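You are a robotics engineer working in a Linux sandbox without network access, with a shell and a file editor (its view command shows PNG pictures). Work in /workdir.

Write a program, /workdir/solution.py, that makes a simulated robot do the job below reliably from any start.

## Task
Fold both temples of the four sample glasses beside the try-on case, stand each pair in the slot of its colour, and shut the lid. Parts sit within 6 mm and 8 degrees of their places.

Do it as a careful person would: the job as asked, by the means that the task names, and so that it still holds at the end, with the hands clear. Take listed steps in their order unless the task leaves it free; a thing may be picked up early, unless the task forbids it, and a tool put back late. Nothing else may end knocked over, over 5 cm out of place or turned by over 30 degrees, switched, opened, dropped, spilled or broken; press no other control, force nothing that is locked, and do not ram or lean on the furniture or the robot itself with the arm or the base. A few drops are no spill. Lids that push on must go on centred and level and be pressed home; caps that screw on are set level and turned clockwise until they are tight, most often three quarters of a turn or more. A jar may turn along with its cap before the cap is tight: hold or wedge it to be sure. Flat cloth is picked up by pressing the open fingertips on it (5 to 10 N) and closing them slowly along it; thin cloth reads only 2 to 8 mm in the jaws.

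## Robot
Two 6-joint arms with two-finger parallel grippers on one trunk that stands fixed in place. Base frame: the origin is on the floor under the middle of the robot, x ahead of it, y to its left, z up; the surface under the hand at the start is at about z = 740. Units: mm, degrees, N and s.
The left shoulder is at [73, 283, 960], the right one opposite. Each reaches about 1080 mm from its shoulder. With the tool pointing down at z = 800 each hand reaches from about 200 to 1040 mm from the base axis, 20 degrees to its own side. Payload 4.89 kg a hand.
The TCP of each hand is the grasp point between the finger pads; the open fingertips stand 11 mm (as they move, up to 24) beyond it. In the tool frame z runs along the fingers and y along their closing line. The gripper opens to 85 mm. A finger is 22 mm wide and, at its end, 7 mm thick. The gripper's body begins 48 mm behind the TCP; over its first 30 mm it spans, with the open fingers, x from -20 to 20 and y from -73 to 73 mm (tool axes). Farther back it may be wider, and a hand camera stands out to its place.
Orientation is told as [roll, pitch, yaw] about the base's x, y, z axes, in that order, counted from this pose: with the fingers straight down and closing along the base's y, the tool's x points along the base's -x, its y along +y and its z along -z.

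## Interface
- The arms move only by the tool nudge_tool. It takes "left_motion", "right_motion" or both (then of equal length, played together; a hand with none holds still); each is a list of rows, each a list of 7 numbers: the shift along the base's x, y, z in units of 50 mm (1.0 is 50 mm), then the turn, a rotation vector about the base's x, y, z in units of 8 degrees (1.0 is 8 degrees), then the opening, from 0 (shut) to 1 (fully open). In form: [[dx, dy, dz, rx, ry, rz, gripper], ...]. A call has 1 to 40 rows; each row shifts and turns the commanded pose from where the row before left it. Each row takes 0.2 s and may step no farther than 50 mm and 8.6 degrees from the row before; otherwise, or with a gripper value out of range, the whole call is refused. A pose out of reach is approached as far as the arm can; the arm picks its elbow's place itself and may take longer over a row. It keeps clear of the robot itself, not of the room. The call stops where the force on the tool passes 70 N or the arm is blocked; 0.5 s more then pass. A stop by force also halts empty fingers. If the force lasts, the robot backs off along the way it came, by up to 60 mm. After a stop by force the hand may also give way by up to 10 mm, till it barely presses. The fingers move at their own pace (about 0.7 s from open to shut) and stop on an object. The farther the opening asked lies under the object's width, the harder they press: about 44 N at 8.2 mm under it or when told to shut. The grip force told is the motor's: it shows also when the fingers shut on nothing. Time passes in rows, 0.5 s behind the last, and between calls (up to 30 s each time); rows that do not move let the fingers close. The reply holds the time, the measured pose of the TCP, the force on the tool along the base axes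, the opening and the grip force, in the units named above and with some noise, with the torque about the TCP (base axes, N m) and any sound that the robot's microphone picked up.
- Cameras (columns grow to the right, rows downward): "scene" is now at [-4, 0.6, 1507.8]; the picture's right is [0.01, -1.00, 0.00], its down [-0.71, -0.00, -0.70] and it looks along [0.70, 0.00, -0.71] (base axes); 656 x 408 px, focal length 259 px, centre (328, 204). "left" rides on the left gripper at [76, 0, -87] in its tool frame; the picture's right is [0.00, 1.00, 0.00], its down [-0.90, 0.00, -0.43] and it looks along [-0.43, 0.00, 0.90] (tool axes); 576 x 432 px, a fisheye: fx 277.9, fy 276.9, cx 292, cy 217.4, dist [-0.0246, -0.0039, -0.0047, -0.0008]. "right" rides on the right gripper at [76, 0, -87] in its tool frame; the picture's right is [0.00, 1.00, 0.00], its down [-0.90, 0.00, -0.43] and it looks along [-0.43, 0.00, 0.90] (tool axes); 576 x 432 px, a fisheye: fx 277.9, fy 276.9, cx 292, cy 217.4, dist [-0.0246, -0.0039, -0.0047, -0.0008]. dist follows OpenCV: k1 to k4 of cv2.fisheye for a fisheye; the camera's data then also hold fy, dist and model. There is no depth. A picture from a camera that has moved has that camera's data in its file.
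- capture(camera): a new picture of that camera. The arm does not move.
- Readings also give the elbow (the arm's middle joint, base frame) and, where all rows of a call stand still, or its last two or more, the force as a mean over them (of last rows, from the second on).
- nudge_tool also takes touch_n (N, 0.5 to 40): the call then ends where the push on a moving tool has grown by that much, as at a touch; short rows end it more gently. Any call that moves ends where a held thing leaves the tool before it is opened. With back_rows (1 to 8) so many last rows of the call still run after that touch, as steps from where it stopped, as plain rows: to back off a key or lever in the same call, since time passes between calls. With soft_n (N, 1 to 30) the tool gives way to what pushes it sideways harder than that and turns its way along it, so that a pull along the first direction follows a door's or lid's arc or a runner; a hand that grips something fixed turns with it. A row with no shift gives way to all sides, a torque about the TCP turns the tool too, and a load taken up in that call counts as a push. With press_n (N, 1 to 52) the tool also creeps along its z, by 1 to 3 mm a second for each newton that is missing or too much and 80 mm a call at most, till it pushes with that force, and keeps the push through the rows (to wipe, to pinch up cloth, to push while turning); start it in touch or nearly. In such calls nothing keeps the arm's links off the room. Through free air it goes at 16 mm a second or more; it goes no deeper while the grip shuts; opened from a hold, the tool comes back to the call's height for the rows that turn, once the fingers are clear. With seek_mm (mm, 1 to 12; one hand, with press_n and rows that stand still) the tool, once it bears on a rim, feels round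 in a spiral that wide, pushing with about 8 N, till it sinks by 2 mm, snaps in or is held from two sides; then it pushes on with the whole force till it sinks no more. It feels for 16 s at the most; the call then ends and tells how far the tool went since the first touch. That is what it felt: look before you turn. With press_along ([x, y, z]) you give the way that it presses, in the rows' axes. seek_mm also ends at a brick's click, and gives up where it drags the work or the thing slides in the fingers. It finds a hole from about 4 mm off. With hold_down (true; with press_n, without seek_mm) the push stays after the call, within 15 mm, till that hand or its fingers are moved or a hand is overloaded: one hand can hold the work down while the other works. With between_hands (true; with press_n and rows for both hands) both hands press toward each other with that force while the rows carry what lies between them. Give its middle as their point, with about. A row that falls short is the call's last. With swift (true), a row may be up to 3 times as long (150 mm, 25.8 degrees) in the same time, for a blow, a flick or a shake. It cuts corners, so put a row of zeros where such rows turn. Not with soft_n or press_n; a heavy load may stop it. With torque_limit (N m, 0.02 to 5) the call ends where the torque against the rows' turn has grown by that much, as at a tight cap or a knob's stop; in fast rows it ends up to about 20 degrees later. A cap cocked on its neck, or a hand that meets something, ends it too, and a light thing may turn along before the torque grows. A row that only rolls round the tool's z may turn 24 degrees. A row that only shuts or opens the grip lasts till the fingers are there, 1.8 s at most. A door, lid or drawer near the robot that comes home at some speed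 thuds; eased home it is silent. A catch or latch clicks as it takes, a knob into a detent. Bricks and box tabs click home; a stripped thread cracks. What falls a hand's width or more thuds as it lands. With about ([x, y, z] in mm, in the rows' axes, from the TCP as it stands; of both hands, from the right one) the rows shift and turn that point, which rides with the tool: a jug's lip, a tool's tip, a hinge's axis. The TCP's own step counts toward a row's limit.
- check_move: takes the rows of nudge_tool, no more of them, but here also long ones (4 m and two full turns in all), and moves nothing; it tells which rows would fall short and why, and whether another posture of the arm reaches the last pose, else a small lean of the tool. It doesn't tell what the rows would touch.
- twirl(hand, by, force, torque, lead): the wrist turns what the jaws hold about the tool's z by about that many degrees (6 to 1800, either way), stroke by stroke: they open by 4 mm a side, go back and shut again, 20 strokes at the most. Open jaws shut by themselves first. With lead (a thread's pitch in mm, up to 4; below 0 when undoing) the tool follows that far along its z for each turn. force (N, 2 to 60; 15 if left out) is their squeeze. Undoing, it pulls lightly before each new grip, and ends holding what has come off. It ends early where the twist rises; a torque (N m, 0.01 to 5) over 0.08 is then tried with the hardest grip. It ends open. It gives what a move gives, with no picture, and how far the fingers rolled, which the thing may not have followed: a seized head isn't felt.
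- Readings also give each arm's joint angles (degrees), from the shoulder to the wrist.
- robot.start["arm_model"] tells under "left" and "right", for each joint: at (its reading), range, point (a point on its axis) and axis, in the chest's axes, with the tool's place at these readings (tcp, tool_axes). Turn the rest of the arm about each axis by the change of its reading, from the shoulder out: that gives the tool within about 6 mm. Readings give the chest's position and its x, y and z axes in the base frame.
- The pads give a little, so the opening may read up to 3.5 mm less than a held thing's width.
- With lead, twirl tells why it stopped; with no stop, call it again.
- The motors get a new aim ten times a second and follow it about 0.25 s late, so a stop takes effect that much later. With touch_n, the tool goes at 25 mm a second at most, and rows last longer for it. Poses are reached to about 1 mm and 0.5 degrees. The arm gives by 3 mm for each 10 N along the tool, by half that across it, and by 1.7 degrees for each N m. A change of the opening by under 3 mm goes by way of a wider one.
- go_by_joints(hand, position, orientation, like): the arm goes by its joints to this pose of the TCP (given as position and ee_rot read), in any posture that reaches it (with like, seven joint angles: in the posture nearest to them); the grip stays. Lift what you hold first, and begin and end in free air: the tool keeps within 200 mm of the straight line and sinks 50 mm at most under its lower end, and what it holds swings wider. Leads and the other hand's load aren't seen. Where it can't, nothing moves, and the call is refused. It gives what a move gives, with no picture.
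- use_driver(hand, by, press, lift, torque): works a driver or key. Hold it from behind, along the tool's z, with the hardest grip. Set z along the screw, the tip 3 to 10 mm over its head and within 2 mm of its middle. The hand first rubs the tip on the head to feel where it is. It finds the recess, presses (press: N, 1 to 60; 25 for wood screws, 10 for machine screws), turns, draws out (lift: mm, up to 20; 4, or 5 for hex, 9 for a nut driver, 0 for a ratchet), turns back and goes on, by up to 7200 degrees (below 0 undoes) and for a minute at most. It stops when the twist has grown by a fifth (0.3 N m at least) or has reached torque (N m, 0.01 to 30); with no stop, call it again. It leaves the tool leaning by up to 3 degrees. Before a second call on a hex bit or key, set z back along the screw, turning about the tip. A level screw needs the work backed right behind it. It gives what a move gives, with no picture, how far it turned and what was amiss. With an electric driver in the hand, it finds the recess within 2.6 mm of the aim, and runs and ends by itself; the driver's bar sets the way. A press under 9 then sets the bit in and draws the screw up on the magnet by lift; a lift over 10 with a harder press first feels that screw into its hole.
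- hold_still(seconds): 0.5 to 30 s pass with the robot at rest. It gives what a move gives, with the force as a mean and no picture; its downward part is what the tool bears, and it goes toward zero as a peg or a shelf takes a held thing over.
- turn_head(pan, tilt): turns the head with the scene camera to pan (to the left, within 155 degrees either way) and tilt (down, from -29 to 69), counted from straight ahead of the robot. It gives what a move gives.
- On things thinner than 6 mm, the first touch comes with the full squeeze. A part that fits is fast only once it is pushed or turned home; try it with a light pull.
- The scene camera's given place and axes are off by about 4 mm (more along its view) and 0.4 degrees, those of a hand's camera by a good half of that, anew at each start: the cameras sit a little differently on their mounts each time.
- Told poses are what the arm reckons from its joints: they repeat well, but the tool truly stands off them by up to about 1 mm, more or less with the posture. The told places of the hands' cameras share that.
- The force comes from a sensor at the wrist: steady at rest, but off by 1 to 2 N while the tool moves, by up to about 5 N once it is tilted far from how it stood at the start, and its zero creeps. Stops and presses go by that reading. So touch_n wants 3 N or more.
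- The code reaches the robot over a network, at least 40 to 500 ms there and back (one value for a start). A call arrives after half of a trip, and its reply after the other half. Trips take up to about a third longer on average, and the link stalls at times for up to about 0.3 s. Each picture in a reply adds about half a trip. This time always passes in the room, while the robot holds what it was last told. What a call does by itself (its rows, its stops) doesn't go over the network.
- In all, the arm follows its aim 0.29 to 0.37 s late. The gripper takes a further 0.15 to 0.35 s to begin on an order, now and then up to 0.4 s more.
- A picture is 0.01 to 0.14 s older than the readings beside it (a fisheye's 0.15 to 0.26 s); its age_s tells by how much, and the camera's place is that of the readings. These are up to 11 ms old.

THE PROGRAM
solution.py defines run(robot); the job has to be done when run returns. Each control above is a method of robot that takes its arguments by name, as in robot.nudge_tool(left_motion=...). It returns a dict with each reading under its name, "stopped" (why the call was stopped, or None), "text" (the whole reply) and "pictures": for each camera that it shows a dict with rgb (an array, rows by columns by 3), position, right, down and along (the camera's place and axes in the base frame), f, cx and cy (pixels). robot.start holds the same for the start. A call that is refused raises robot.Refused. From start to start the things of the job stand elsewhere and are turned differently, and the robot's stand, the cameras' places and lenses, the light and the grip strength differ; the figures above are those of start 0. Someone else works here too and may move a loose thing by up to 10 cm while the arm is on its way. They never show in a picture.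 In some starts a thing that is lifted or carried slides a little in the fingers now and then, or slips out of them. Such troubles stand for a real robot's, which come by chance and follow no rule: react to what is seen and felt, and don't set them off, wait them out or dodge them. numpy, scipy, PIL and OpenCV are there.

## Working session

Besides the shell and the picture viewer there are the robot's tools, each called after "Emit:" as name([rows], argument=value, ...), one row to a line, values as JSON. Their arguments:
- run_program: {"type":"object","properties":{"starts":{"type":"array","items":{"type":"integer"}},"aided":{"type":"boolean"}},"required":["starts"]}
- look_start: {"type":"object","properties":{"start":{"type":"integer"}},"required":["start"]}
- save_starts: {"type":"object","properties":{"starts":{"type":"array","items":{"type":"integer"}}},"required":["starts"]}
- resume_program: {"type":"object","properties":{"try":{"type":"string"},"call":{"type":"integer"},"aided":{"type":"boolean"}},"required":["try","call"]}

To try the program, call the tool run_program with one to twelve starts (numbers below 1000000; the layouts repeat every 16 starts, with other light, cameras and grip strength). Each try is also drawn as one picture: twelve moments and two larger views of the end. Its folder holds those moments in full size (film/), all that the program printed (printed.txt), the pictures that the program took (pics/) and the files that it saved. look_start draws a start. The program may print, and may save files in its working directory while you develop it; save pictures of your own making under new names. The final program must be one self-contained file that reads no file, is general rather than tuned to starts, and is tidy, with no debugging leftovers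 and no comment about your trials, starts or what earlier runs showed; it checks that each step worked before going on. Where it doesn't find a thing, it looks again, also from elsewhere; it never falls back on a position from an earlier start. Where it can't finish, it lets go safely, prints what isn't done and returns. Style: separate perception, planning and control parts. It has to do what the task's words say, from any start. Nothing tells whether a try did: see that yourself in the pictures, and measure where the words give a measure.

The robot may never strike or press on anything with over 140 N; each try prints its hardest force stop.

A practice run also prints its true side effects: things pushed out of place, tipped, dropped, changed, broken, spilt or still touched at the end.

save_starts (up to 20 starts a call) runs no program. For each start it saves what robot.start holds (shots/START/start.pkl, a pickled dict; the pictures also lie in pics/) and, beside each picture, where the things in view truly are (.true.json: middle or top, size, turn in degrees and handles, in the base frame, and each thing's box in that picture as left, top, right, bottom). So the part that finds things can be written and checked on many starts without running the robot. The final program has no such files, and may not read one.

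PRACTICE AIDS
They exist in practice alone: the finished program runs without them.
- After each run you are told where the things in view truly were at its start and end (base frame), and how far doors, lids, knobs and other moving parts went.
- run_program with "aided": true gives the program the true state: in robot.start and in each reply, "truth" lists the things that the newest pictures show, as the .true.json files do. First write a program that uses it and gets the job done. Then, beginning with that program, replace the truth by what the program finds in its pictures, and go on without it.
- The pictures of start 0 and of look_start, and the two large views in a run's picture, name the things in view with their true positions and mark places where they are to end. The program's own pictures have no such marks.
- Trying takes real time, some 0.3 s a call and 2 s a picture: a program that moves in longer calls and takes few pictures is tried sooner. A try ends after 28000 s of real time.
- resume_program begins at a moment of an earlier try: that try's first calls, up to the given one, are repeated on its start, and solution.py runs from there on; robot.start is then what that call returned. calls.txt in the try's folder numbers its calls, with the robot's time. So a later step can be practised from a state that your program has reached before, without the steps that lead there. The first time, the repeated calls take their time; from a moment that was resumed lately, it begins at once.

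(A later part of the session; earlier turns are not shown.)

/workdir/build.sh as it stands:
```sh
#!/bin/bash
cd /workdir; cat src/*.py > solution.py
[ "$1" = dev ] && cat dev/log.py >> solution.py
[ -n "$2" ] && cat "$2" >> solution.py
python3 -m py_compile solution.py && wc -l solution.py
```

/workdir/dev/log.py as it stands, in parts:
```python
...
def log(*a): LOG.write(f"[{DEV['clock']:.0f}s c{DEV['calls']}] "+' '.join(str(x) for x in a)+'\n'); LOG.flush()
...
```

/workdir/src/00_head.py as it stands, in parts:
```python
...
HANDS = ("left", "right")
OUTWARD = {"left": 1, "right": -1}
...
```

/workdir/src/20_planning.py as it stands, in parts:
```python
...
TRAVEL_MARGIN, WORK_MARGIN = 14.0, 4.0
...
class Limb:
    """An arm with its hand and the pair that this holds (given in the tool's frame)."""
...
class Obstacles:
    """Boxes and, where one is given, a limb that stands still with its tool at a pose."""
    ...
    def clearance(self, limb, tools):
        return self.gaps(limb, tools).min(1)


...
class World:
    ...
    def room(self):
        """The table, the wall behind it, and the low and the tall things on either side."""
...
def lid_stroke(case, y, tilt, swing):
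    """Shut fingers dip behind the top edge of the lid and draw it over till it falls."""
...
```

```bash
cd /workdir && cat src/30_control.py src/40_job.py
```

```text
# ======================================================================================
# Control
# ======================================================================================

ROW_SHIFT, ROW_TURN, ROWS_PER_CALL = 50.0, 8.0, 40

# Paces, as the longest shift and turn of one row.
FREE, LADEN, NEAR, SLOW, CREEP = (40.0, 7.0), (18.0, 5.0), (8.0, 3.0), (1.5, 1.0), (0.5, 1.0)


class Trouble(Exception):
    """A step didn't work out."""


class Arms:
    """Moves the hands along poses, works the grippers and takes the pictures."""

    def __init__(self, robot):
        self.robot, self.readings = robot, robot.start
        self.asked_opening = dict.fromkeys(HANDS, FULL_OPENING)
        self.calibrations = dict.fromkeys((*HANDS, "scene"), Calibration())

    def tool(self, hand):
        roll, pitch, yaw = self.readings[f"{hand}_ee_rot"]
        return shift(*self.readings[f"{hand}_position"]) @ turn(z=yaw) @ turn(y=pitch) @ turn(x=roll) @ TOOL_DOWN

    def opening(self, hand):
        return self.readings[f"{hand}_opening"]

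    def motion(self, hand, poses):
        """The rows that step from where a hand is through the poses, as an argument for the robot."""
        poses = [self.tool(hand), *poses]
        rows = [np.r_[(end - start)[:3, 3] / ROW_SHIFT, rotation_between(start, end) / ROW_TURN,
                      self.asked_opening[hand] / FULL_OPENING] for start, end in zip(poses, poses[1:])]
        return {f"{hand}_motion": np.array(rows).tolist()}

    def can_follow(self, hand, poses):
        """Whether the arm can go through the poses, by the robot's own reckoning."""
        try:
            return "fall short" not in self.robot.check_move(**self.motion(hand, poses))["text"]
        except self.robot.Refused:
            return False

    def send(self, hand, poses, pace, **options):
        """Go through the poses; gives the reason if the hand was stopped on the way."""
        steps = []
        for start, end in zip([self.tool(hand), *poses], poses):
            count = max(1, int(np.ceil(max(np.divide(gap_between(start, end), pace)))))
            steps += list(blend(start, end, np.arange(1, count + 1) / count))
        for first in range(0, len(steps), ROWS_PER_CALL):
            part = steps[first:first + ROWS_PER_CALL]
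            try:
                self.readings = self.robot.nudge_tool(**self.motion(hand, part), **options)
            except self.robot.Refused as refusal:
                raise Trouble(f"a move of the {hand} hand was refused: {refusal}") from refusal
            if self.readings["stopped"]:
                return self.readings["stopped"]
            if not is_near(self.tool(hand), part[-1], 6, 4):
                raise Trouble(f"the {hand} hand fell short of its aim")
        return None

    def move(self, hand, poses, pace):
        """Go through the poses, coming to rest at each."""
        stopped = self.send(hand, [pose for pose in poses for _ in range(2)], pace)
        if stopped:
            raise Trouble(f"the {hand} hand was stopped: {stopped}")

    def feel(self, hand, poses, pace, force):
        """Go through the poses till the hand meets this force; tells whether it did."""
        return bool(self.send(hand, poses, pace, touch_n=force))

    def set_fingers(self, hand, opening):
        if opening != self.asked_opening[hand]:
            self.asked_opening[hand] = opening
            self.send(hand, [self.tool(hand)] * 2, NEAR)

    def capture(self, camera):
        picture = self.robot.capture(camera=camera)["pictures"][camera]
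        if camera in HANDS:
            return dict(picture, position=apply(self.tool(camera), CAMERA_IN_TOOL))
        return picture

    def look(self, camera):
        return View(self.capture(camera), self.calibrations[camera])


# ======================================================================================
# The job
# ======================================================================================

ROUNDS, TROUBLES_IN_A_ROW = 24, 6
SEATING_SHIFT = 3.9             # toward its temples, which brings a front near the middle of its slot
THINNEST_HOLD = 1.0


class Job:
    def __init__(self, robot):
        self.arms = Arms(robot)
        self.world = None
        self.stored = set()
        self.lid_is_shut = False
        self.holder = None              # the hand that holds a pair
        self.held = None                # that pair, in the frame of its tool

    def run(self):
        """Look, take the next step, and look again; after a trouble, put down what is held first."""
        troubles = 0
        for _ in range(ROUNDS):
            try:
                self.let_go()
                self.survey()
                if self.stored == set(COLOURS):
                    self.shut_lid()
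                    break
                self.handle_next_pair()
                troubles = 0
            except Trouble as trouble:
                print(f"Trouble: {trouble}.")
                troubles += 1
                if troubles == TROUBLES_IN_A_ROW:
                    break
        self.finish()

    def finish(self):
        """Get the hands clear and tell what isn't done."""
        for step in (self.let_go, self.park_hands) if self.world else ():
            try:
                step()
            except Trouble as trouble:
                print(f"Trouble: {trouble}.")
        undone = [f"the {colour} pair isn't in its slot" for colour in COLOURS if colour not in self.stored]
        undone += [] if self.lid_is_shut else ["the lid isn't shut"]
        print(f"Not done: {'; '.join(undone)}." if undone else "All four pairs are stored and the lid is shut.")

    # ---- Looking

    def searching_views(self):
        """From the head, from the head with the hands out of the way, and from the hands."""
        yield self.arms.look("scene")
        for goals, cameras in ((PARKED, ["scene"]), (OVER_TABLE, HANDS)):
            for hand in HANDS:
                self.arms.move(hand, [goals[hand]], FREE)
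            yield from map(self.arms.look, cameras)

    def find_case(self):
        """Search the whole table for the case; gives a rough pose."""
        for case in map(search_case, self.searching_views()):
            if case is not None:
                return case
        raise Trouble("the case isn't to be seen")

    def first_views(self):
        """Look the table over from far and near, calibrate the hands' cameras and measure the table."""
        arms, case, views = self.arms, self.find_case(), []
        for hand in HANDS:
            pictures = [arms.robot.start["pictures"][hand]]
            for pose in survey_poses(case, hand)[::-1]:
                arms.move(hand, [pose], FREE)
                pictures.append(arms.capture(hand))
            offset = camera_offset(pictures, arms.tool(hand), arms.opening(hand)) or Calibration.offset
            gains = colour_gains([View(picture) for picture in pictures[1:]], case)
            arms.calibrations[hand] = Calibration(offset, gains)
            views.append([View(picture, arms.calibrations[hand]) for picture in pictures[1:]])
        far, near = map(list, zip(*views))
        self.world = World(measure_table(near + far, case), case)
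        return near, far

    def views_from_above(self, far):
        self.bring_hands({hand: survey_poses(self.world.case, hand)[far] for hand in HANDS}, FULL_OPENING)
        return [self.arms.look(hand) for hand in HANDS]

    def views_from_the_sides(self):
        """Look across the slots with one hand after the other."""
        views = []
        for hand in HANDS:
            self.park_hands()
            if self.watch_slot(hand, 36.0 * OUTWARD[hand]):
                views.append(self.arms.look(hand))
        if not views:
            raise Trouble("no hand can look into the case")
        return views

    def survey(self):
        """Locate the case and the pairs; look for what is missing from farther out and from the sides."""
        near, far = (self.views_from_above(far=False), []) if self.world else self.first_views()
        if not self.try_update_case(near):
            self.world.move_case(self.find_case())
            far, near = self.views_from_above(far=True), self.views_from_above(far=False)
            self.update_case(near + far)
        missing = self.update_pairs(set(COLOURS) - self.stored, near + far)
        if missing and not far:
            missing = self.update_pairs(missing, near + self.views_from_above(far=True))
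        if missing or self.stored == set(COLOURS):
            self.inspect_slots(missing | self.stored, self.views_from_the_sides())

    def try_update_case(self, views):
        case = locate_case(self.world.case, views)
        if case is not None:
            self.world.move_case(case)
        return case is not None

    def update_case(self, views):
        if not self.try_update_case(views):
            raise Trouble("the case isn't to be seen")

    def check_case(self, views):
        """Give up the step if these views show the case at another place."""
        case = locate_case(self.world.case, views)
        if case is not None and not is_near(case, self.world.case, 15, 6):
            self.world.move_case(case)
            raise Trouble("the case is no longer where it was")

    def update_pairs(self, colours, views):
        """Locate these pairs outside the slots; gives those that weren't found."""
        pairs, missing = self.world.pairs, set()
        for colour in colours:
            found = locate_loose(pairs.get(colour, Pair(colour, on_table(0, 0, 0))), views, self.world.case)
            if found:
                pairs[colour] = found
                self.world.lost.discard(colour)
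            else:
                missing.add(colour)
        return missing

    def inspect_slots(self, colours, views):
        """Look for these pairs in the case; those that stand at their places count as stored."""
        world = self.world
        for colour in colours:
            if colour in self.stored:
                guesses = [world.pairs[colour]]
            else:
                guesses = [Pair(colour, seat_in(world.case, slot, reverse), (FOLDED, FOLDED_OVER))
                           for slot in COLOURS for reverse in (False, True)]
            found = locate_in_case(guesses, views, world.case)
            if found and colour in self.stored and is_seated(found, world.case):
                continue
            self.stored.discard(colour)
            if found:
                world.pairs[colour] = found
                world.lost.discard(colour)
            else:
                world.lost.add(colour)

    def held_pair(self):
        return replace(self.held, pose=self.arms.tool(self.holder) @ self.held.pose)

    def measure_held(self, views):
        """Measure how the held pair lies in the fingers and how far it is folded."""
        pads = apply(inverse(self.held.pose), (0, 0, FINGERTIP - 6))
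        pair = measure_pair(self.held_pair(), views, self.world.case, HELD, pads)
        if not pair:
            raise Trouble(f"the {self.held.colour} pair doesn't lie in the fingers as it should")
        self.held = replace(pair, pose=inverse(self.arms.tool(self.holder)) @ pair.pose)

    # ---- Moving

    def limb(self, hand):
        return Limb(hand, self.arms.opening(hand), self.held if hand == self.holder else None)

    def obstacles(self, hand):
        other = OTHER[hand]
        return Obstacles(self.world.boxes(without=self.held.colour if self.held else None),
                         self.limb(other), self.arms.tool(other))

    def try_travel(self, hand, goal, opening=None):
        """Take a hand to a pose if there is a clear route; an empty one can set its fingers too."""
        if opening is not None and opening < self.arms.opening(hand):
            self.arms.set_fingers(hand, opening)
        if not is_near(self.arms.tool(hand), goal, 2, 1.5):
            route = find_route(self.limb(hand), self.arms.tool(hand), goal, self.obstacles(hand))
            if not route or not self.arms.can_follow(hand, route):
                return False
            self.arms.move(hand, route, LADEN if hand == self.holder else FREE)
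        if opening is not None:
            self.arms.set_fingers(hand, opening)
        return True

    def travel(self, hand, goal, opening=None):
        if not self.try_travel(hand, goal, opening):
            raise Trouble(f"there is no clear way for the {hand} hand")

    def bring_hands(self, goals, opening):
        """Take both empty hands to their goals; one that finds its way blocked lets the other go first."""
        for hand in HANDS:
            if not self.try_travel(hand, goals[hand], opening):
                self.try_travel(OTHER[hand], PARKED[OTHER[hand]])
                self.travel(hand, PARKED[hand])
                for each in HANDS:
                    self.travel(each, goals[each], opening)
                return

    def park_hands(self):
        self.bring_hands(PARKED, 0.0)

    def watch_slot(self, hand, y):
        """Bring a hand to where its camera looks across the slots; tells whether there was room."""
        poses = side_views(self.world.case, y, self.limb(hand), self.obstacles(hand))
        return any(self.try_travel(hand, pose) for pose in poses)

    def carry_to(self, pose):
        """Bring the held pair to a pose, after a glance at the case."""
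        self.check_case([self.arms.look(hand) for hand in HANDS])
        self.travel(self.holder, pose @ inverse(self.held.pose))
        self.check_hold()

    def check_hold(self):
        if self.arms.opening(self.holder) < THINNEST_HOLD:
            raise Trouble(f"the {self.held.colour} pair isn't in the fingers")

    def release(self):
        """Open the fingers a little and draw them up."""
        hand, pair = self.holder, self.held_pair()
        self.world.pairs[pair.colour] = pair
        self.holder = self.held = None
        self.arms.set_fingers(hand, RELEASE_OPENING)
        self.arms.move(hand, [raised(self.arms.tool(hand), 45)], NEAR)

    def set_down(self):
        """Stand the held pair on the table under it."""
        place = raised(stood_under(self.held_pair().pose), -2)
        self.arms.feel(self.holder, [place @ inverse(self.held.pose)], NEAR, 3.0)
        self.release()

    def let_go(self):
        """Stand a pair that is still held on the table, and open the fingers."""
        if not self.holder:
            return
        self.try_travel(OTHER[self.holder], PARKED[OTHER[self.holder]])
        if self.arms.opening(self.holder) < THINNEST_HOLD:
            return self.release()
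        for place in resting_places(self.world, self.held_pair()):
            if self.try_travel(self.holder, raised(place, LIFT_HEIGHT) @ inverse(self.held.pose)):
                break
        return self.set_down()

    # ---- The pairs

    def handle_next_pair(self):
        """Store the nearest pair that can be stored, or else fetch one out of a tight place."""
        world = self.world
        waiting = sorted((pair for colour, pair in world.pairs.items() if colour not in self.stored | world.lost),
                         key=lambda pair: (pair.is_on_table(), pair.pose[0, 3]))
        for planner, pair in itertools.product((plan_storing, plan_shifting), waiting):
            plan = planner(world, pair)
            if plan:
                break
        else:
            raise Trouble("no pair that is left can be taken" if waiting else "a pair isn't to be found")
        try:
            self.travel(OTHER[plan.hand], PARKED[OTHER[plan.hand]], 0.0)
            self.pick(pair, plan.hand, plan.grip)
            self.carry_to(plan.station)
            if plan.push:
                self.fold(plan)
                self.store(plan.grip)
            else:
                self.set_down()
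        except Trouble:
            world.setbacks[pair.colour, plan.hand, plan.grip.name] += 1
            raise

    def pick(self, pair, hand, grip):
        """Look at a pair from close by, take it and lift it."""
        arms, world = self.arms, self.world
        self.travel(hand, raised(pair.pose @ grip.tool, APPROACH_HEIGHT), GRIP_OPENING)
        if is_in_slot(world.case, pair):
            self.update_case([arms.look(hand)])
            seen = world.pairs[pair.colour]
        else:
            seen = measure_pair(pair, [arms.look(hand)], world.case, STANDING)
        if not seen or not is_near(pair.pose, seen.pose, 10, 6):
            raise Trouble(f"the {pair.colour} pair is no longer where it was")
        tool = seen.pose @ grip.tool
        arms.move(hand, [raised(tool, 40)], NEAR)
        if arms.feel(hand, [tool], NEAR, 5.0) and arms.tool(hand)[2, 3] > tool[2, 3] + 2:
            arms.move(hand, [raised(tool, APPROACH_HEIGHT)], NEAR)
            raise Trouble(f"the fingers met something over the {pair.colour} pair")
        arms.set_fingers(hand, 0.0)
        self.holder, self.held = hand, replace(seen, pose=inverse(grip.tool))
        if abs(arms.opening(hand) - grip.width) > 2.2:
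            self.release()
            raise Trouble(f"the fingers missed the {pair.colour} pair")
        arms.move(hand, [raised(tool, LIFT_HEIGHT)], NEAR)
        self.check_hold()

    def fold(self, plan):
        """Push the temples home with the other hand, the one far from the grip first."""
        pusher, push = OTHER[self.holder], plan.push
        far = -int(np.sign(plan.grip.tool[0, 3]))
        for enough in (83.5, 83.5, 83.5, 83.5, 82.0, 82.0):
            self.travel(pusher, plan.station @ push.lookout())
            self.measure_held([self.arms.look(hand) for hand in HANDS])
            if min(self.held.folds) > enough:
                self.travel(pusher, PARKED[pusher])
                return
            if not is_near(self.held_pair().pose, plan.station, 3, 2):
                self.carry_to(plan.station)
            inner = max(SIDES, key=lambda side: self.held.fold_of(side) + 2 * (side == far))
            if self.held.fold_of(inner) < 85 and self.held.fold_of(-inner) < 30:
                self.push_temple(pusher, push, inner, FOLDED)
            else:
                self.push_temple(pusher, push, -inner, FOLDED_OVER)
        raise Trouble(f"the temples of the {self.held.colour} pair don't fold")

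    def push_temple(self, pusher, push, side, home):
        arms, pose = self.arms, self.held_pair().pose
        stroke = pose @ np.array(push.stroke(side, min(self.held.fold_of(side), home - 4), home - 4))
        self.travel(pusher, stroke[0])
        if not arms.feel(pusher, stroke[1:], NEAR, 5.0):
            arms.feel(pusher, [pose @ push.against(side, home, gap=-2.0)], CREEP, 3.0)
            self.held = self.held.folded(side, home)
            arms.move(pusher, list(pose @ np.array(push.retreat(side))), NEAR)
        else:
            arms.move(pusher, [arms.tool(pusher) @ shift(z=-PUSH_RISE)], NEAR)
        self.check_hold()

    def store(self, grip):
        """Lower the folded pair into its slot, watched from the side by the other hand."""
        arms, hand, watcher, colour = self.arms, self.holder, OTHER[self.holder], self.held.colour
        folds = self.held.folds
        self.carry_to(raised(grip.seat(self.world.case, colour), SLOT_APPROACH_HEIGHT))
        if not self.watch_slot(watcher, SLOT_Y[colour]):
            raise Trouble(f"the {watcher} hand can't look into the case")
        for _ in range(3):
            view = arms.look(hand)
            self.check_case([view])
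            self.update_case([view])
            self.measure_held([view, arms.look(watcher)])
            self.held = replace(self.held, folds=folds)
            if self.lower_into(grip.seat(self.world.case, colour)):
                break
        else:
            raise Trouble(f"the {colour} pair doesn't go into its slot")
        self.release()
        self.stored.add(colour)
        self.inspect_slots([colour], [arms.look(watcher)])
        if colour not in self.stored:
            raise Trouble(f"the {colour} pair doesn't stand at its place")

    def lower_into(self, seat):
        """Lower the held pair till it touches; tells whether that was on the floor of the slot."""
        over, entered, seated = (pose @ inverse(self.held.pose) for pose in (
            raised(seat, SLOT_APPROACH_HEIGHT), raised(seat, 12), raised(seat @ shift(y=SEATING_SHIFT), -3)))
        self.arms.move(self.holder, [raised(over, -15)], NEAR)
        if not self.arms.feel(self.holder, [entered], NEAR, 4.0):
            self.arms.feel(self.holder, [seated], SLOW, 3.0)
        self.check_hold()
        if self.held_pair().pose[2, 3] < seat[2, 3] + 6:
            return True
        self.arms.move(self.holder, [over], NEAR)
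        return False

    # ---- The lid

    def shut_lid(self):
        """Draw the lid over, and feel that it lies flat."""
        arms, case = self.arms, self.world.case
        plan = plan_lid(self.world)
        if not plan:
            raise Trouble("no hand reaches behind the lid")
        hand, stroke = plan
        self.park_hands()
        self.travel(hand, stroke[0])
        arms.feel(hand, stroke[1:], NEAR, 12.0)
        top = fingertips_at(apply(case, (-50, 0, CASE_HEIGHT + LID_THICKNESS)), yaw_of(case), 0)
        arms.move(hand, [raised(arms.tool(hand), 30), raised(top, 160)], LADEN)
        if search_case(arms.look(hand)) is not None:
            raise Trouble("the slots still show under the lid")
        touched = (arms.feel(hand, [raised(top, 20)], NEAR, 8.0)
                   or arms.feel(hand, [raised(top, -6)], SLOW, 8.0))
        self.lid_is_shut = touched and arms.tool(hand)[2, 3] < top[2, 3] + 4
        arms.move(hand, [raised(top, 200)], LADEN)
        if not self.lid_is_shut:
            raise Trouble("the lid doesn't lie flat")


def run(robot):
    Job(robot).run()
```

```bash
cd /workdir && cat dev/log.py && cat dev/sum.sh && ls runs | tail -5
```

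```text
# ---------------- development logging ----------------
import pickle, time, traceback, functools
LOG=open('log.txt','w'); TRUTH={}; DEV={'n':0,'clock':0,'calls':0}
def log(*a): LOG.write(f"[{DEV['clock']:.0f}s c{DEV['calls']}] "+' '.join(str(x) for x in a)+'\n'); LOG.flush()
def wrap(a): return (a+180)%360-180
def r1(x): return np.round(np.asarray(x,float),1).tolist()
def lean_of(p): return float(np.degrees(np.arccos(np.clip(p[2,2],-1,1))))
def pstr(p): return f"{r1(p.pose[:3,3])} yaw {yaw_of(p.pose):.1f} lean {lean_of(p.pose):.1f} folds {r1(p.folds)}"
def true_pair(T,colour):
    t={x['name'].split()[1]:x for x in T or [] if x['name'].startswith(colour) and 'temple' in x['name']}
    if not t: return None
    k=list(t)[0]; z=np.array(t[k]['axis'],float)*(1 if k=='right' else -1); z/=np.linalg.norm(z)
    G=[x for x in T if x['name']=='sample glasses']
    if not G: return None
    g=min(G,key=lambda x:abs(np.linalg.norm(np.array(x['centre'])-t[k]['pivot'])-68.7))
    if abs(np.linalg.norm(np.array(g['centre'])-t[k]['pivot'])-68.7)>3: return None
    x=(np.array(t['right']['pivot'],float)-t['left']['pivot']) if len(t)==2 else turn(z=g['yaw'])[:3,0]
    x=x-z*(x@z); x/=np.linalg.norm(x); P=np.eye(4); P[:3,:3]=np.c_[x,np.cross(z,x),z]; P[:3,3]=np.array(g['centre'])-18.3*z
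    return Pair(colour,P,tuple(t[s]['now'] if s in t else 0 for s in('left','right')))
def rel6(a,b):
    d=inverse(a)@b; return np.r_[d[:3,3],Rotation.from_matrix(d[:3,:3]).as_rotvec(degrees=True)].round(1)
def truth_of(p):
    t=true_pair(TRUTH.get('t'),p.colour)
    return f"| true {rel6(p.pose,t.pose).tolist()} {t.folds}" if t else ''
def case_truth(c):
    G=[t for t in TRUTH.get('t') or [] if t['name']=='try-on case']
    return f"| true d {r1((np.array(G[0]['centre'])-c[:3,3])@c[:3,:2])} dyaw {wrap(G[0]['yaw']+90-yaw_of(c)):.1f}" if G else ''
def true_case():
    G=[t for t in TRUTH.get('t') or [] if t['name']=='try-on case']
    return on_table(*G[0]['centre'][:2],G[0]['yaw']+90) if G else None
SEEN={}
def watch(job,T):
    if not T: return
    now={c:t.pose for c in COLOURS for t in [true_pair(T,c)] if t}
    if true_case() is not None: now['case']=true_case()
    for c,P in now.items():
        if job.held and job.held.colour==c: SEEN.pop(c,None); continue
        if c in SEEN and np.any(np.greater(gap_between(SEEN[c],P),(3,3))): log('MOVED',c,r1(SEEN[c][:3,3]),round(yaw_of(SEEN[c])),'->',r1(P[:3,3]),round(yaw_of(P)),'lean',round(lean_of(P)))
        SEEN[c]=P
class Spy:
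    def __init__(s,r): s.r=r; s.start=r.start; s.Refused=r.Refused; TRUTH['t']=r.start.get('truth'); watch(type('J',(),{'held':None}),TRUTH['t'])
    def __getattr__(s,k):
        f=getattr(s.r,k)
        def g(**a):
            r=f(**a); DEV['calls']+=1; DEV['clock']=r.get('clock',DEV['clock'])
            DEV.setdefault('texts',[]).append(r['text'])
            if r.get('truth') is not None: TRUTH['t']=r['truth']
            if k=='capture':
                job=DEV['job']; watch(job,r.get('truth'))
                pickle.dump(dict(picture=r['pictures'][a['camera']],camera=a['camera'],truth=r.get('truth'),readings={k:v for k,v in job.arms.readings.items() if k not in('pictures','text','truth')},
                    cal=(job.arms.calibrations[a['camera']].offset,job.arms.calibrations[a['camera']].gains),case=job.world.case if job.world else None,holder=job.holder,
                    held=(job.held.colour,job.held_pair().pose,job.held.folds) if job.held else None,pairs={c:(p.pose,p.folds) for c,p in job.world.pairs.items()} if job.world else {}),open(f"cap{DEV['calls']:03d}.pkl",'wb'))
            elif k=='check_move' and 'every row' not in r['text']: log('VETO',r['text'][:300])
            elif k=='nudge_tool':
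                if 'out of reach' in r['text']: log('VETO-nudge',r['text'].split('out of reach')[1][:200].split('\n')[0])
                h='left' if 'left_motion' in a else 'right'
                heard=r['text'].split('heard')[1][:60].strip() if 'heard' in r['text'] else ''
                st=r['stopped'] or ''; st='TOUCH '+st[11:18] if 'as was asked' in st else st[:200]
                if st or heard: log('   .',h,r[h+'_position'],'F',r[h+'_wrist_force'],'o',r[h+'_opening'],st,heard)
                job=DEV['job']
                if job.holder and abs(r[job.holder+'_opening']-job.arms.opening(job.holder))>0.5: log('   OPENING',job.holder,job.arms.opening(job.holder),'->',r[job.holder+'_opening'],r[job.holder+'_grasp_force'],pstr(job.held_pair()),'rows',len(a[h+'_motion']),h)
            return r
        return g
def hook(cls,name,after=None,before=None):
    f=getattr(cls,name)
    def g(s,*a,**k):
        if before: before(s,*a,**k)
        r=f(s,*a,**k)
        if after: after(s,r,*a,**k)
        return r
    setattr(cls,name,g)
def wrapf(name,after):
    f=globals()[name]
    def g(*a,**k):
        t=time.process_time(); r=f(*a,**k); after(r,time.process_time()-t,*a,**k); return r
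    globals()[name]=g
hook(Job,'__init__',lambda s,r,*a:DEV.update(job=s))
hook(Job,'first_views',lambda s,r:log('table',r1(s.world.table),{h:(r1(c.offset),np.round(c.gains,2).tolist()) for h,c in s.arms.calibrations.items() if h!='scene'}))
hook(Job,'try_update_case',lambda s,r,*a:log('case',r1(s.world.case[:2,3]),round(yaw_of(s.world.case),1),case_truth(s.world.case)))
def glance(s,V):
    t=time.process_time(); R=[locate_case(s.world.case,[v]) for v in V]
    log('GLANCE',s.holder,[None if r is None else r1(gap_between(r,true_case() if true_case() is not None else s.world.case)) for r in R],f'{time.process_time()-t:.1f}s')
hook(Job,'check_case',before=lambda s,V:len(V)>1 and glance(s,V))
hook(Job,'measure_held',lambda s,r,*a:log('held',pstr(s.held_pair()),truth_of(s.held_pair())))
hook(Job,'pick',lambda s,r,*a:(SEEN.pop(s.held.colour,None),log('picked, opening',s.arms.opening(s.holder))))
hook(Job,'store',lambda s,r,*a:log('STORED',[(c,rel6(true_case(),t.pose).tolist()) for c in [s.last] for t in [true_pair(TRUTH.get('t'),c)] if t and true_case() is not None]))
hook(Job,'release',before=lambda s,*a:(setattr(s,'last',s.held.colour),log('release',pstr(s.held_pair()))))
wrapf('locate_loose',lambda r,t,g,V,c:(r is None or gap_between(g.pose,r.pose)[0]>4) and log('locate',g.colour,r and pstr(r),r and round(score_of(r,[Sighting(v,g.colour,c) for v in V]),2),r and truth_of(r),f'{t:.1f}s'))
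wrapf('measure_pair',lambda r,t,g,V,c,sp,*a:(r is None or sp is not HELD) and log('measure',g.colour,r and pstr(r),r and round(score_of(r,[Sighting(v,g.colour,c) for v in V]),2),r and truth_of(r),f'{t:.1f}s'))
def in_case_log(r,t,G,V,c):
    S=[Sighting(v,G[0].colour,c) for v in V]
    log('incase',G[0].colour,len(G),len(V),r and rel6(c,r.pose).tolist(),round(score_of(r or fit_pair(G[0],S,SEATED,CLOSE_REACHES),S,24),2),r and is_seated(r,c),r and truth_of(r),f'{t:.1f}s')
wrapf('locate_in_case',in_case_log)
for n in('plan_storing','plan_shifting'):
    wrapf(n,lambda p,t,w,pair,n=n:log(n,pair.colour,p and f"{p.hand} grip {r1(p.grip.tool[:3,3])} st {r1(p.station[:3,3])} yaw {yaw_of(p.station):.0f} push {p.push and p.push.heading} cost {p.cost:.0f}",f'{t:.1f}s'))
_move=Arms.move
def move_logged(s,hand,poses,pace):
    start=s.tool(hand); DEV['texts']=[]
    try: _move(s,hand,poses,pace)
    except Trouble:
        def ts(T): return f"{r1(T[:3,3])} rv {r1(rotation_between(TOOL_DOWN,T))}"
        log('SHORT',hand,'from',ts(start),'via',[ts(p) for p in poses],'at',ts(s.tool(hand)),'spare',r1(Limb(hand).posture(np.array([start,*poses]))[1]),'other',ts(s.tool(OTHER[hand])))
        for t in DEV['texts']: log('   TEXT',t[:900].replace('\n',' | '))
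        raise
Arms.move=move_logged
_print=print
def print(*a): _print(*a); log('PRINT',*a)
_run=run
def run(robot):
    try: _run(Spy(robot))
    except Exception: log(traceback.format_exc()); _print(traceback.format_exc()[-600:])
    j=DEV['job']; log('END',j.stored,j.lid_is_shut,f'cpu {time.process_time():.0f}')
#!/bin/bash
# one compact summary per run
for d in /workdir/runs/$1_start*; do echo "== $(basename $d): $(grep -h STORED $d/log.txt | sed -E "s/.*STORED //; s/, 4.7, -?0.0, -?0.0,/,/; s/[]()'[]//g" | tr '\n' ';')"; grep -h -E 'PRINT|VETO|DROP|MOVED|OPENING|END|Error|thud|Trouble' $d/log.txt | cut -c1-${2:-170}; done
024_start38
024_start39
024_start40
024_start43
024_start47
```

```bash
cd /workdir && cat > dev/slant.py <<'EOF'

def plan_lid(world):
    hands = sorted(HANDS, key=lambda hand: -OUTWARD[hand] * world.case[1, 3])
    allS = [(40, 25), (40, -25), (48, 30), (48, -30), (40,0)]
    k=int(abs(world.case[1,3])/7)%4
    slants = allS[k:]+allS[:k]
    for (tilt, swing), hand, y in itertools.product(slants, hands, (45, -45, 80, -80)):
        stroke = lid_stroke(world.case, OUTWARD[hand] * y, tilt, swing)
        if Obstacles(world.room()).clearance(Limb(hand), stroke).min() > TRAVEL_MARGIN:
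            log('PRINT lidplan',hand,tilt,swing,y)
            return hand, stroke
    return None
EOF
./build.sh dev dev/slant.py
```

```text
1791 solution.py
```

Emit:
run_program(starts=[41,42,44,45,46,49], aided=true)

```text
start 41: the program ran to its end; ended at 645 s after 284 calls; force stops 0; side effects: none; picture: runs/025_start41/film.png
truly, at the start (base frame, mm): try-on case middle [788.0, -79.0, 753.0], turned -97.0 degrees; sample glasses middle [905.0, -314.0, 758.0], turned -156.0 degrees; sample glasses middle [682.0, 144.0, 758.0], turned 27.0 degrees; sample glasses middle [706.0, -277.0, 758.0], turned 179.0 degrees; sample glasses middle [864.0, 122.0, 758.0], turned -18.0 degrees; teal right temple middle [635.0, -347.0, 747.0], turned to -0.0 degrees (shut 0.0, open 89.0); yellow left temple middle [587.0, 175.0, 747.0], turned to -0.0 degrees (shut 0.0, open 89.0); edging block middle [613.0, -550.0, 756.0], turned -90.0 degrees; teal left temple middle [775.0, -350.0, 747.0], turned to -0.0 degrees (shut 0.0, open 89.0); edging block middle [658.0, -550.0, 756.0], turned -90.0 degrees; edging block middle [703.0, -550.0, 756.0], turned -90.0 degrees; yellow right temple middle [711.0, 239.0, 747.0], turned to -0.0 degrees (shut 0.0, open 89.0); job ticket middle [745.0, -562.0, 773.0], turned -90.0 degrees; tinted blank middle [628.0, -627.0, 764.0], turned -55.0 degrees; thumb nut middle [627.0, 335.0, 747.0], turned -90.0 degrees; blank board middle [723.0, -593.0, 750.0], turned -90.0 degrees
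truly, at the end (base frame, mm): try-on case middle [788.0, -79.0, 753.0], turned -97.0 degrees; sample glasses middle [795.0, -3.0, 763.0], turned 175.0 degrees; sample glasses middle [792.0, -51.0, 763.0], turned 173.0 degrees; sample glasses middle [786.0, -99.0, 763.0], turned 173.0 degrees; sample glasses middle [779.0, -153.0, 763.0], turned -7.0 degrees; edging block middle [613.0, -550.0, 756.0], turned -90.0 degrees; thumb nut middle [627.0, 335.0, 747.0], turned -90.0 degrees; marker arm middle [649.0, 505.0, 750.0], turned -90.0 degrees; edging block middle [658.0, -550.0, 756.0], turned -90.0 degrees; telescope bridge middle [664.0, 415.0, 753.0], turned -90.0 degrees; tinted blank middle [628.0, -627.0, 764.0], turned -55.0 degrees; edging block middle [703.0, -550.0, 756.0], turned -90.0 degrees; job ticket middle [745.0, -562.0, 773.0], turned -90.0 degrees; tinted blank middle [713.0, -627.0, 764.0], turned -115.0 degrees; blank board middle [723.0, -593.0, 750.0], turned -90.0 degrees; eyepiece middle [802.0, 425.0, 756.0], turned -90.0 degrees
truly, parts that move: teal right temple turns from 0 (shut) to 89 (open) degrees: -0 at the start, -0 to 85.2 on the way, 85.2 at the end; yellow left temple turns from 0 (shut) to 89 (open) degrees: -0 at the start, -0 to 89 on the way, 89 at the end; teal left temple turns from 0 (shut) to 89 (open) degrees: -0 at the start, -0 to 89 on the way, 89 at the end; yellow right temple turns from 0 (shut) to 89 (open) degrees: -0 at the start, -0 to 85.2 on the way, 85.2 at the end; purple left temple turns from 0 (shut) to 89 (open) degrees: 0 at the start, 0 to 85.2 on the way, 85.2 at the end; purple right temple turns from 0 (shut) to 89 (open) degrees: 0 at the start, 0 to 89 on the way, 89 at the end; try-on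 case lid turns from 0 (shut) to 112 (open) degrees: 112 at the start, -0 to 112 on the way, -0 at the end; red right temple turns from 0 (shut) to 89 (open) degrees: 0 at the start, 0 to 85.2 on the way, 85.2 at the end
All four pairs are stored and the lid is shut.

start 42: the program ran to its end; ended at 517 s after 288 calls; force stops 0; side effects: none; picture: runs/025_start42/film.png
truly, at the start (base frame, mm): try-on case middle [734.0, -53.0, 753.0], turned -83.0 degrees; sample glasses middle [786.0, -254.0, 758.0], turned 170.0 degrees; sample glasses middle [636.0, 173.0, 758.0], turned 10.0 degrees; sample glasses middle [598.0, -256.0, 758.0], turned -168.0 degrees; sample glasses middle [819.0, 130.0, 758.0], turned 1.0 degrees; yellow right temple middle [692.0, 256.0, 747.0], turned to 0.0 degrees (shut 0.0, open 89.0); yellow left temple middle [554.0, 231.0, 747.0], turned to 0.0 degrees (shut 0.0, open 89.0); teal left temple middle [681.0, -311.0, 747.0], turned to 0.0 degrees (shut 0.0, open 89.0); purple left temple middle [748.0, 201.0, 747.0], turned to -0.0 degrees (shut 0.0, open 89.0); red right temple middle [705.0, -312.0, 747.0], turned to 0.0 degrees (shut 0.0, open 89.0); teal right temple middle [544.0, -340.0, 747.0], turned to 0.0 degrees (shut 0.0, open 89.0); job ticket middle [695.0, -512.0, 773.0], turned -90.0 degrees; edging block middle [653.0, -500.0, 756.0], turned -90.0 degrees; edging block middle [608.0, -500.0, 756.0], turned -90.0 degrees; job ticket middle [765.0, -512.0, 773.0], turned -90.0 degrees; thumb nut middle [577.0, 385.0, 747.0], turned -90.0 degrees
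truly, at the end (base frame, mm): try-on case middle [734.0, -53.0, 753.0], turned -83.0 degrees; sample glasses middle [724.0, 21.0, 763.0], turned -174.0 degrees; sample glasses middle [730.0, -32.0, 763.0], turned 7.0 degrees; sample glasses middle [736.0, -74.0, 763.0], turned -173.0 degrees; sample glasses middle [743.0, -128.0, 763.0], turned 8.0 degrees; edging block middle [563.0, -500.0, 756.0], turned -90.0 degrees; thumb nut middle [577.0, 385.0, 747.0], turned -90.0 degrees; edging block middle [608.0, -500.0, 756.0], turned -90.0 degrees; tinted blank middle [578.0, -577.0, 764.0], turned -55.0 degrees; telescope bridge middle [614.0, 465.0, 753.0], turned -90.0 degrees; marker arm middle [599.0, 555.0, 750.0], turned -90.0 degrees; edging block middle [653.0, -500.0, 756.0], turned -90.0 degrees; job ticket middle [695.0, -512.0, 773.0], turned -90.0 degrees; tinted blank middle [663.0, -577.0, 764.0], turned -115.0 degrees; blank board middle [673.0, -543.0, 750.0], turned -90.0 degrees; eyepiece middle [752.0, 475.0, 756.0], turned -90.0 degrees
truly, parts that move: yellow right temple turns from 0 (shut) to 89 (open) degrees: 0 at the start, 0 to 89 on the way, 89 at the end; yellow left temple turns from 0 (shut) to 89 (open) degrees: 0 at the start, 0 to 85.3 on the way, 85.2 at the end; teal left temple turns from 0 (shut) to 89 (open) degrees: 0 at the start, 0 to 89 on the way, 89 at the end; purple left temple turns from 0 (shut) to 89 (open) degrees: -0 at the start, -0 to 85.2 on the way, 85.2 at the end; red right temple turns from 0 (shut) to 89 (open) degrees: 0 at the start, 0 to 85.2 on the way, 85.2 at the end; teal right temple turns from 0 (shut) to 89 (open) degrees: 0 at the start, 0 to 85.2 on the way, 85.2 at the end; try-on case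 lid turns from 0 (shut) to 112 (open) degrees: 112 at the start, -0 to 112 on the way, -0 at the end; purple right temple turns from 0 (shut) to 89 (open) degrees: -0 at the start, -0 to 89 on the way, 89 at the end
All four pairs are stored and the lid is shut.

start 44: the program ran to its end; ended at 623 s after 285 calls; force stops 0; side effects: none; picture: runs/025_start44/film.png
truly, at the start (base frame, mm): try-on case middle [787.0, 13.0, 753.0], turned -105.0 degrees; sample glasses middle [849.0, -184.0, 758.0], turned -164.0 degrees; sample glasses middle [642.0, 205.0, 758.0], turned 14.0 degrees; sample glasses middle [654.0, -145.0, 758.0], turned 178.0 degrees; sample glasses middle [891.0, 182.0, 758.0], turned 3.0 degrees; yellow left temple middle [557.0, 257.0, 747.0], turned to 0.0 degrees (shut 0.0, open 89.0); yellow right temple middle [692.0, 292.0, 747.0], turned to 0.0 degrees (shut 0.0, open 89.0); teal right temple middle [581.0, -213.0, 747.0], turned to 0.0 degrees (shut 0.0, open 89.0); edging block middle [613.0, -400.0, 756.0], turned -90.0 degrees; edging block middle [658.0, -400.0, 756.0], turned -90.0 degrees; purple left temple middle [817.0, 249.0, 747.0], turned to 0.0 degrees (shut 0.0, open 89.0); teal left temple middle [721.0, -219.0, 747.0], turned to 0.0 degrees (shut 0.0, open 89.0); edging block middle [703.0, -400.0, 756.0], turned -90.0 degrees; job ticket middle [745.0, -412.0, 773.0], turned -90.0 degrees; tinted blank middle [628.0, -477.0, 764.0], turned -55.0 degrees; thumb nut middle [627.0, 485.0, 747.0], turned -90.0 degrees
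truly, at the end (base frame, mm): try-on case middle [787.0, 13.0, 753.0], turned -105.0 degrees; edging block middle [613.0, -400.0, 756.0], turned -90.0 degrees; tinted blank middle [628.0, -477.0, 764.0], turned -55.0 degrees; thumb nut middle [627.0, 485.0, 747.0], turned -90.0 degrees; edging block middle [658.0, -400.0, 756.0], turned -90.0 degrees; edging block middle [703.0, -400.0, 756.0], turned -90.0 degrees; tinted blank middle [713.0, -477.0, 764.0], turned -115.0 degrees; job ticket middle [745.0, -412.0, 773.0], turned -90.0 degrees; telescope bridge middle [664.0, 565.0, 753.0], turned -90.0 degrees; blank board middle [723.0, -443.0, 750.0], turned -90.0 degrees; marker arm middle [649.0, 655.0, 750.0], turned -90.0 degrees; tinted blank middle [798.0, -477.0, 764.0], turned -30.0 degrees; job ticket middle [815.0, -412.0, 773.0], turned -90.0 degrees
truly, parts that move: yellow left temple turns from 0 (shut) to 89 (open) degrees: 0 at the start, 0 to 89 on the way, 89 at the end; yellow right temple turns from 0 (shut) to 89 (open) degrees: 0 at the start, 0 to 85.2 on the way, 85.2 at the end; teal right temple turns from 0 (shut) to 89 (open) degrees: 0 at the start, 0 to 89 on the way, 89 at the end; purple left temple turns from 0 (shut) to 89 (open) degrees: 0 at the start, 0 to 85.2 on the way, 85.2 at the end; teal left temple turns from 0 (shut) to 89 (open) degrees: 0 at the start, 0 to 85.2 on the way, 85.2 at the end; purple right temple turns from 0 (shut) to 89 (open) degrees: 0 at the start, 0 to 89 on the way, 89 at the end; try-on case lid turns from 0 (shut) to 112 (open) degrees: 112 at the start, -0 to 112 on the way, -0 at the end; red right temple turns from 0 (shut) to 89 (open) degrees: 0 at the start, 0 to 85.3 on the way,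 85.2 at the end
All four pairs are stored and the lid is shut.

start 45: the program ran to its end; ended at 610 s after 314 calls; force stops 0; side effects: none; picture: runs/025_start45/film.png
truly, at the start (base frame, mm): try-on case middle [626.0, 63.0, 753.0], turned -114.0 degrees; sample glasses middle [753.0, -132.0, 758.0], turned -160.0 degrees; sample glasses middle [550.0, 235.0, 758.0], turned -7.0 degrees; sample glasses middle [583.0, -136.0, 758.0], turned 175.0 degrees; sample glasses middle [848.0, 141.0, 758.0], turned -16.0 degrees; teal right temple middle [508.0, -201.0, 747.0], turned to -0.0 degrees (shut 0.0, open 89.0); yellow right temple middle [628.0, 297.0, 747.0], turned to 0.0 degrees (shut 0.0, open 89.0); teal left temple middle [647.0, -213.0, 747.0], turned to -0.0 degrees (shut 0.0, open 89.0); job ticket middle [645.0, -412.0, 773.0], turned -90.0 degrees; edging block middle [558.0, -400.0, 756.0], turned -90.0 degrees; edging block middle [603.0, -400.0, 756.0], turned -90.0 degrees; purple left temple middle [800.0, 229.0, 747.0], turned to 0.0 degrees (shut 0.0, open 89.0); edging block middle [513.0, -400.0, 756.0], turned -90.0 degrees; red right temple middle [712.0, -223.0, 747.0], turned to 0.0 degrees (shut 0.0, open 89.0); eye shade middle [697.0, 500.0, 747.0], turned -90.0 degrees; job ticket middle [715.0, -412.0, 773.0], turned -90.0 degrees
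truly, at the end (base frame, mm): try-on case middle [626.0, 63.0, 753.0], turned -114.0 degrees; tinted blank middle [528.0, -477.0, 764.0], turned -55.0 degrees; edging block middle [513.0, -400.0, 756.0], turned -90.0 degrees; thumb nut middle [527.0, 485.0, 747.0], turned -90.0 degrees; edging block middle [558.0, -400.0, 756.0], turned -90.0 degrees; edging block middle [603.0, -400.0, 756.0], turned -90.0 degrees; tinted blank middle [613.0, -477.0, 764.0], turned -115.0 degrees; job ticket middle [645.0, -412.0, 773.0], turned -90.0 degrees; blank board middle [623.0, -443.0, 750.0], turned -90.0 degrees; telescope bridge middle [564.0, 565.0, 753.0], turned -90.0 degrees; tinted blank middle [698.0, -477.0, 764.0], turned -30.0 degrees; job ticket middle [715.0, -412.0, 773.0], turned -90.0 degrees; marker arm middle [549.0, 655.0, 750.0], turned -90.0 degrees; eye shade middle [697.0, 500.0, 747.0], turned -90.0 degrees; job ticket middle [750.0, -412.0, 773.0], turned -90.0 degrees; eyepiece middle [702.0, 575.0, 756.0], turned -90.0 degrees
truly, parts that move: teal right temple turns from 0 (shut) to 89 (open) degrees: -0 at the start, -0 to 89 on the way, 89 at the end; yellow right temple turns from 0 (shut) to 89 (open) degrees: 0 at the start, 0 to 89 on the way, 89 at the end; teal left temple turns from 0 (shut) to 89 (open) degrees: -0 at the start, -0 to 85.2 on the way, 85.2 at the end; purple left temple turns from 0 (shut) to 89 (open) degrees: 0 at the start, 0 to 85.2 on the way, 85.2 at the end; red right temple turns from 0 (shut) to 89 (open) degrees: 0 at the start, 0 to 85.2 on the way, 85.2 at the end; purple right temple turns from 0 (shut) to 89 (open) degrees: 0 at the start, 0 to 89 on the way, 89 at the end; try-on case lid turns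 from 0 (shut) to 112 (open) degrees: 112 at the start, -0 to 112 on the way, -0 at the end; yellow left temple turns from 0 (shut) to 89 (open) degrees: 0 at the start, 0 to 85.2 on the way, 85.2 at the end
All four pairs are stored and the lid is shut.

start 46: the program ran to its end; ended at 639 s after 331 calls; force stops 0; side effects: none; picture: runs/025_start46/film.png
truly, at the start (base frame, mm): try-on case middle [736.0, -43.0, 753.0], turned -108.0 degrees; sample glasses middle [800.0, -265.0, 758.0], turned -150.0 degrees; sample glasses middle [607.0, 123.0, 758.0], turned -4.0 degrees; sample glasses middle [643.0, -219.0, 758.0], turned 178.0 degrees; sample glasses middle [791.0, 126.0, 758.0], turned -9.0 degrees; yellow left temple middle [543.0, 199.0, 747.0], turned to 0.0 degrees (shut 0.0, open 89.0); yellow right temple middle [682.0, 189.0, 747.0], turned to 0.0 degrees (shut 0.0, open 89.0); teal right temple middle [571.0, -288.0, 747.0], turned to 0.0 degrees (shut 0.0, open 89.0); purple left temple middle [733.0, 208.0, 747.0], turned to 0.0 degrees (shut 0.0, open 89.0); teal left temple middle [711.0, -292.0, 747.0], turned to 0.0 degrees (shut 0.0, open 89.0); job ticket middle [695.0, -512.0, 773.0], turned -90.0 degrees; edging block middle [608.0, -500.0, 756.0], turned -90.0 degrees; edging block middle [653.0, -500.0, 756.0], turned -90.0 degrees; edging block middle [563.0, -500.0, 756.0], turned -90.0 degrees; red right temple middle [775.0, -362.0, 747.0], turned to -0.0 degrees (shut 0.0, open 89.0); thumb nut middle [577.0, 385.0, 747.0], turned -90.0 degrees
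truly, at the end (base frame, mm): try-on case middle [736.0, -43.0, 753.0], turned -108.0 degrees; sample glasses middle [758.0, 28.0, 763.0], turned 162.0 degrees; sample glasses middle [745.0, -16.0, 763.0], turned 163.0 degrees; sample glasses middle [728.0, -64.0, 763.0], turned 162.0 degrees; sample glasses middle [712.0, -114.0, 763.0], turned -17.0 degrees; edging block middle [563.0, -500.0, 756.0], turned -90.0 degrees; thumb nut middle [577.0, 385.0, 747.0], turned -90.0 degrees; edging block middle [608.0, -500.0, 756.0], turned -90.0 degrees; tinted blank middle [578.0, -577.0, 764.0], turned -55.0 degrees; telescope bridge middle [614.0, 465.0, 753.0], turned -90.0 degrees; marker arm middle [599.0, 555.0, 750.0], turned -90.0 degrees; edging block middle [653.0, -500.0, 756.0], turned -90.0 degrees; job ticket middle [695.0, -512.0, 773.0], turned -90.0 degrees; tinted blank middle [663.0, -577.0, 764.0], turned -115.0 degrees; blank board middle [673.0, -543.0, 750.0], turned -90.0 degrees; eyepiece middle [752.0, 475.0, 756.0], turned -90.0 degrees
truly, parts that move: yellow left temple turns from 0 (shut) to 89 (open) degrees: 0 at the start, 0 to 85.2 on the way, 85.2 at the end; yellow right temple turns from 0 (shut) to 89 (open) degrees: 0 at the start, 0 to 89 on the way, 89 at the end; teal right temple turns from 0 (shut) to 89 (open) degrees: 0 at the start, 0 to 85.2 on the way, 85.2 at the end; purple left temple turns from 0 (shut) to 89 (open) degrees: 0 at the start, 0 to 85.2 on the way, 85.2 at the end; teal left temple turns from 0 (shut) to 89 (open) degrees: 0 at the start, 0 to 89 on the way, 89 at the end; red right temple turns from 0 (shut) to 89 (open) degrees: -0 at the start, -0 to 85.2 on the way, 85.2 at the end; purple right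 temple turns from 0 (shut) to 89 (open) degrees: 0 at the start, 0 to 89 on the way, 89 at the end; try-on case lid turns from 0 (shut) to 112 (open) degrees: 112 at the start, -0 to 112 on the way, -0 at the end
Trouble: the left hand was stopped: stopped in row 8 (left hand): the held thing left the tool; the commanded pose is now the measured one.
Trouble: the yellow pair isn't in the fingers.
All four pairs are stored and the lid is shut.

start 49: the program ran to its end; ended at 610 s after 334 calls; force stops 0; side effects: none; picture: runs/025_start49/film.png
truly, at the start (base frame, mm): try-on case middle [680.0, 58.0, 753.0], turned -73.0 degrees; sample glasses middle [831.0, -146.0, 758.0], turned -155.0 degrees; sample glasses middle [591.0, 273.0, 758.0], turned -35.0 degrees; sample glasses middle [606.0, -160.0, 758.0], turned -163.0 degrees; sample glasses middle [862.0, 207.0, 758.0], turned 0.0 degrees; teal left temple middle [694.0, -208.0, 747.0], turned to 0.0 degrees (shut 0.0, open 89.0); teal right temple middle [561.0, -249.0, 747.0], turned to 0.0 degrees (shut 0.0, open 89.0); yellow right temple middle [689.0, 292.0, 747.0], turned to -0.0 degrees (shut 0.0, open 89.0); yellow left temple middle [574.0, 371.0, 747.0], turned to -0.0 degrees (shut 0.0, open 89.0); eye shade middle [747.0, 500.0, 747.0], turned -90.0 degrees; thumb nut middle [577.0, 485.0, 747.0], turned -90.0 degrees; purple left temple middle [792.0, 278.0, 747.0], turned to 0.0 degrees (shut 0.0, open 89.0); red right temple middle [798.0, -240.0, 747.0], turned to 0.0 degrees (shut 0.0, open 89.0); telescope bridge middle [614.0, 565.0, 753.0], turned -90.0 degrees; eyepiece middle [752.0, 575.0, 756.0], turned -90.0 degrees; edging block middle [608.0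, -400.0, 756.0], turned -90.0 degrees
truly, at the end (base frame, mm): try-on case middle [680.0, 58.0, 753.0], turned -73.0 degrees; edging block middle [563.0, -400.0, 756.0], turned -90.0 degrees; tinted blank middle [578.0, -477.0, 764.0], turned -55.0 degrees; thumb nut middle [577.0, 485.0, 747.0], turned -90.0 degrees; edging block middle [608.0, -400.0, 756.0], turned -90.0 degrees; edging block middle [653.0, -400.0, 756.0], turned -90.0 degrees; tinted blank middle [663.0, -477.0, 764.0], turned -115.0 degrees; job ticket middle [695.0, -412.0, 773.0], turned -90.0 degrees; blank board middle [673.0, -443.0, 750.0], turned -90.0 degrees; telescope bridge middle [614.0, 565.0, 753.0], turned -90.0 degrees; marker arm middle [599.0, 655.0, 750.0], turned -90.0 degrees; tinted blank middle [748.0, -477.0, 764.0], turned -30.0 degrees; job ticket middle [765.0, -412.0, 773.0], turned -90.0 degrees; eye shade middle [747.0, 500.0, 747.0], turned -90.0 degrees; eyepiece middle [752.0, 575.0, 756.0], turned -90.0 degrees; job ticket middle [800.0, -412.0, 773.0], turned -90.0 degrees
truly, parts that move: teal left temple turns from 0 (shut) to 89 (open) degrees: 0 at the start, 0 to 89 on the way, 89 at the end; teal right temple turns from 0 (shut) to 89 (open) degrees: 0 at the start, 0 to 85.2 on the way, 85.2 at the end; yellow right temple turns from 0 (shut) to 89 (open) degrees: -0 at the start, -0 to 85.2 on the way, 85.2 at the end; yellow left temple turns from 0 (shut) to 89 (open) degrees: -0 at the start, -0 to 89 on the way, 89 at the end; purple left temple turns from 0 (shut) to 89 (open) degrees: 0 at the start, 0 to 85.2 on the way, 85.2 at the end; red right temple turns from 0 (shut) to 89 (open) degrees: 0 at the start, 0 to 85.2 on the way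, 85.2 at the end; try-on case lid turns from 0 (shut) to 112 (open) degrees: 112 at the start, -0 to 112 on the way, -0 at the end; purple right temple turns from 0 (shut) to 89 (open) degrees: 0 at the start, 0 to 89 on the way, 89 at the end
Trouble: the purple pair isn't in the fingers.
All four pairs are stored and the lid is shut.
```

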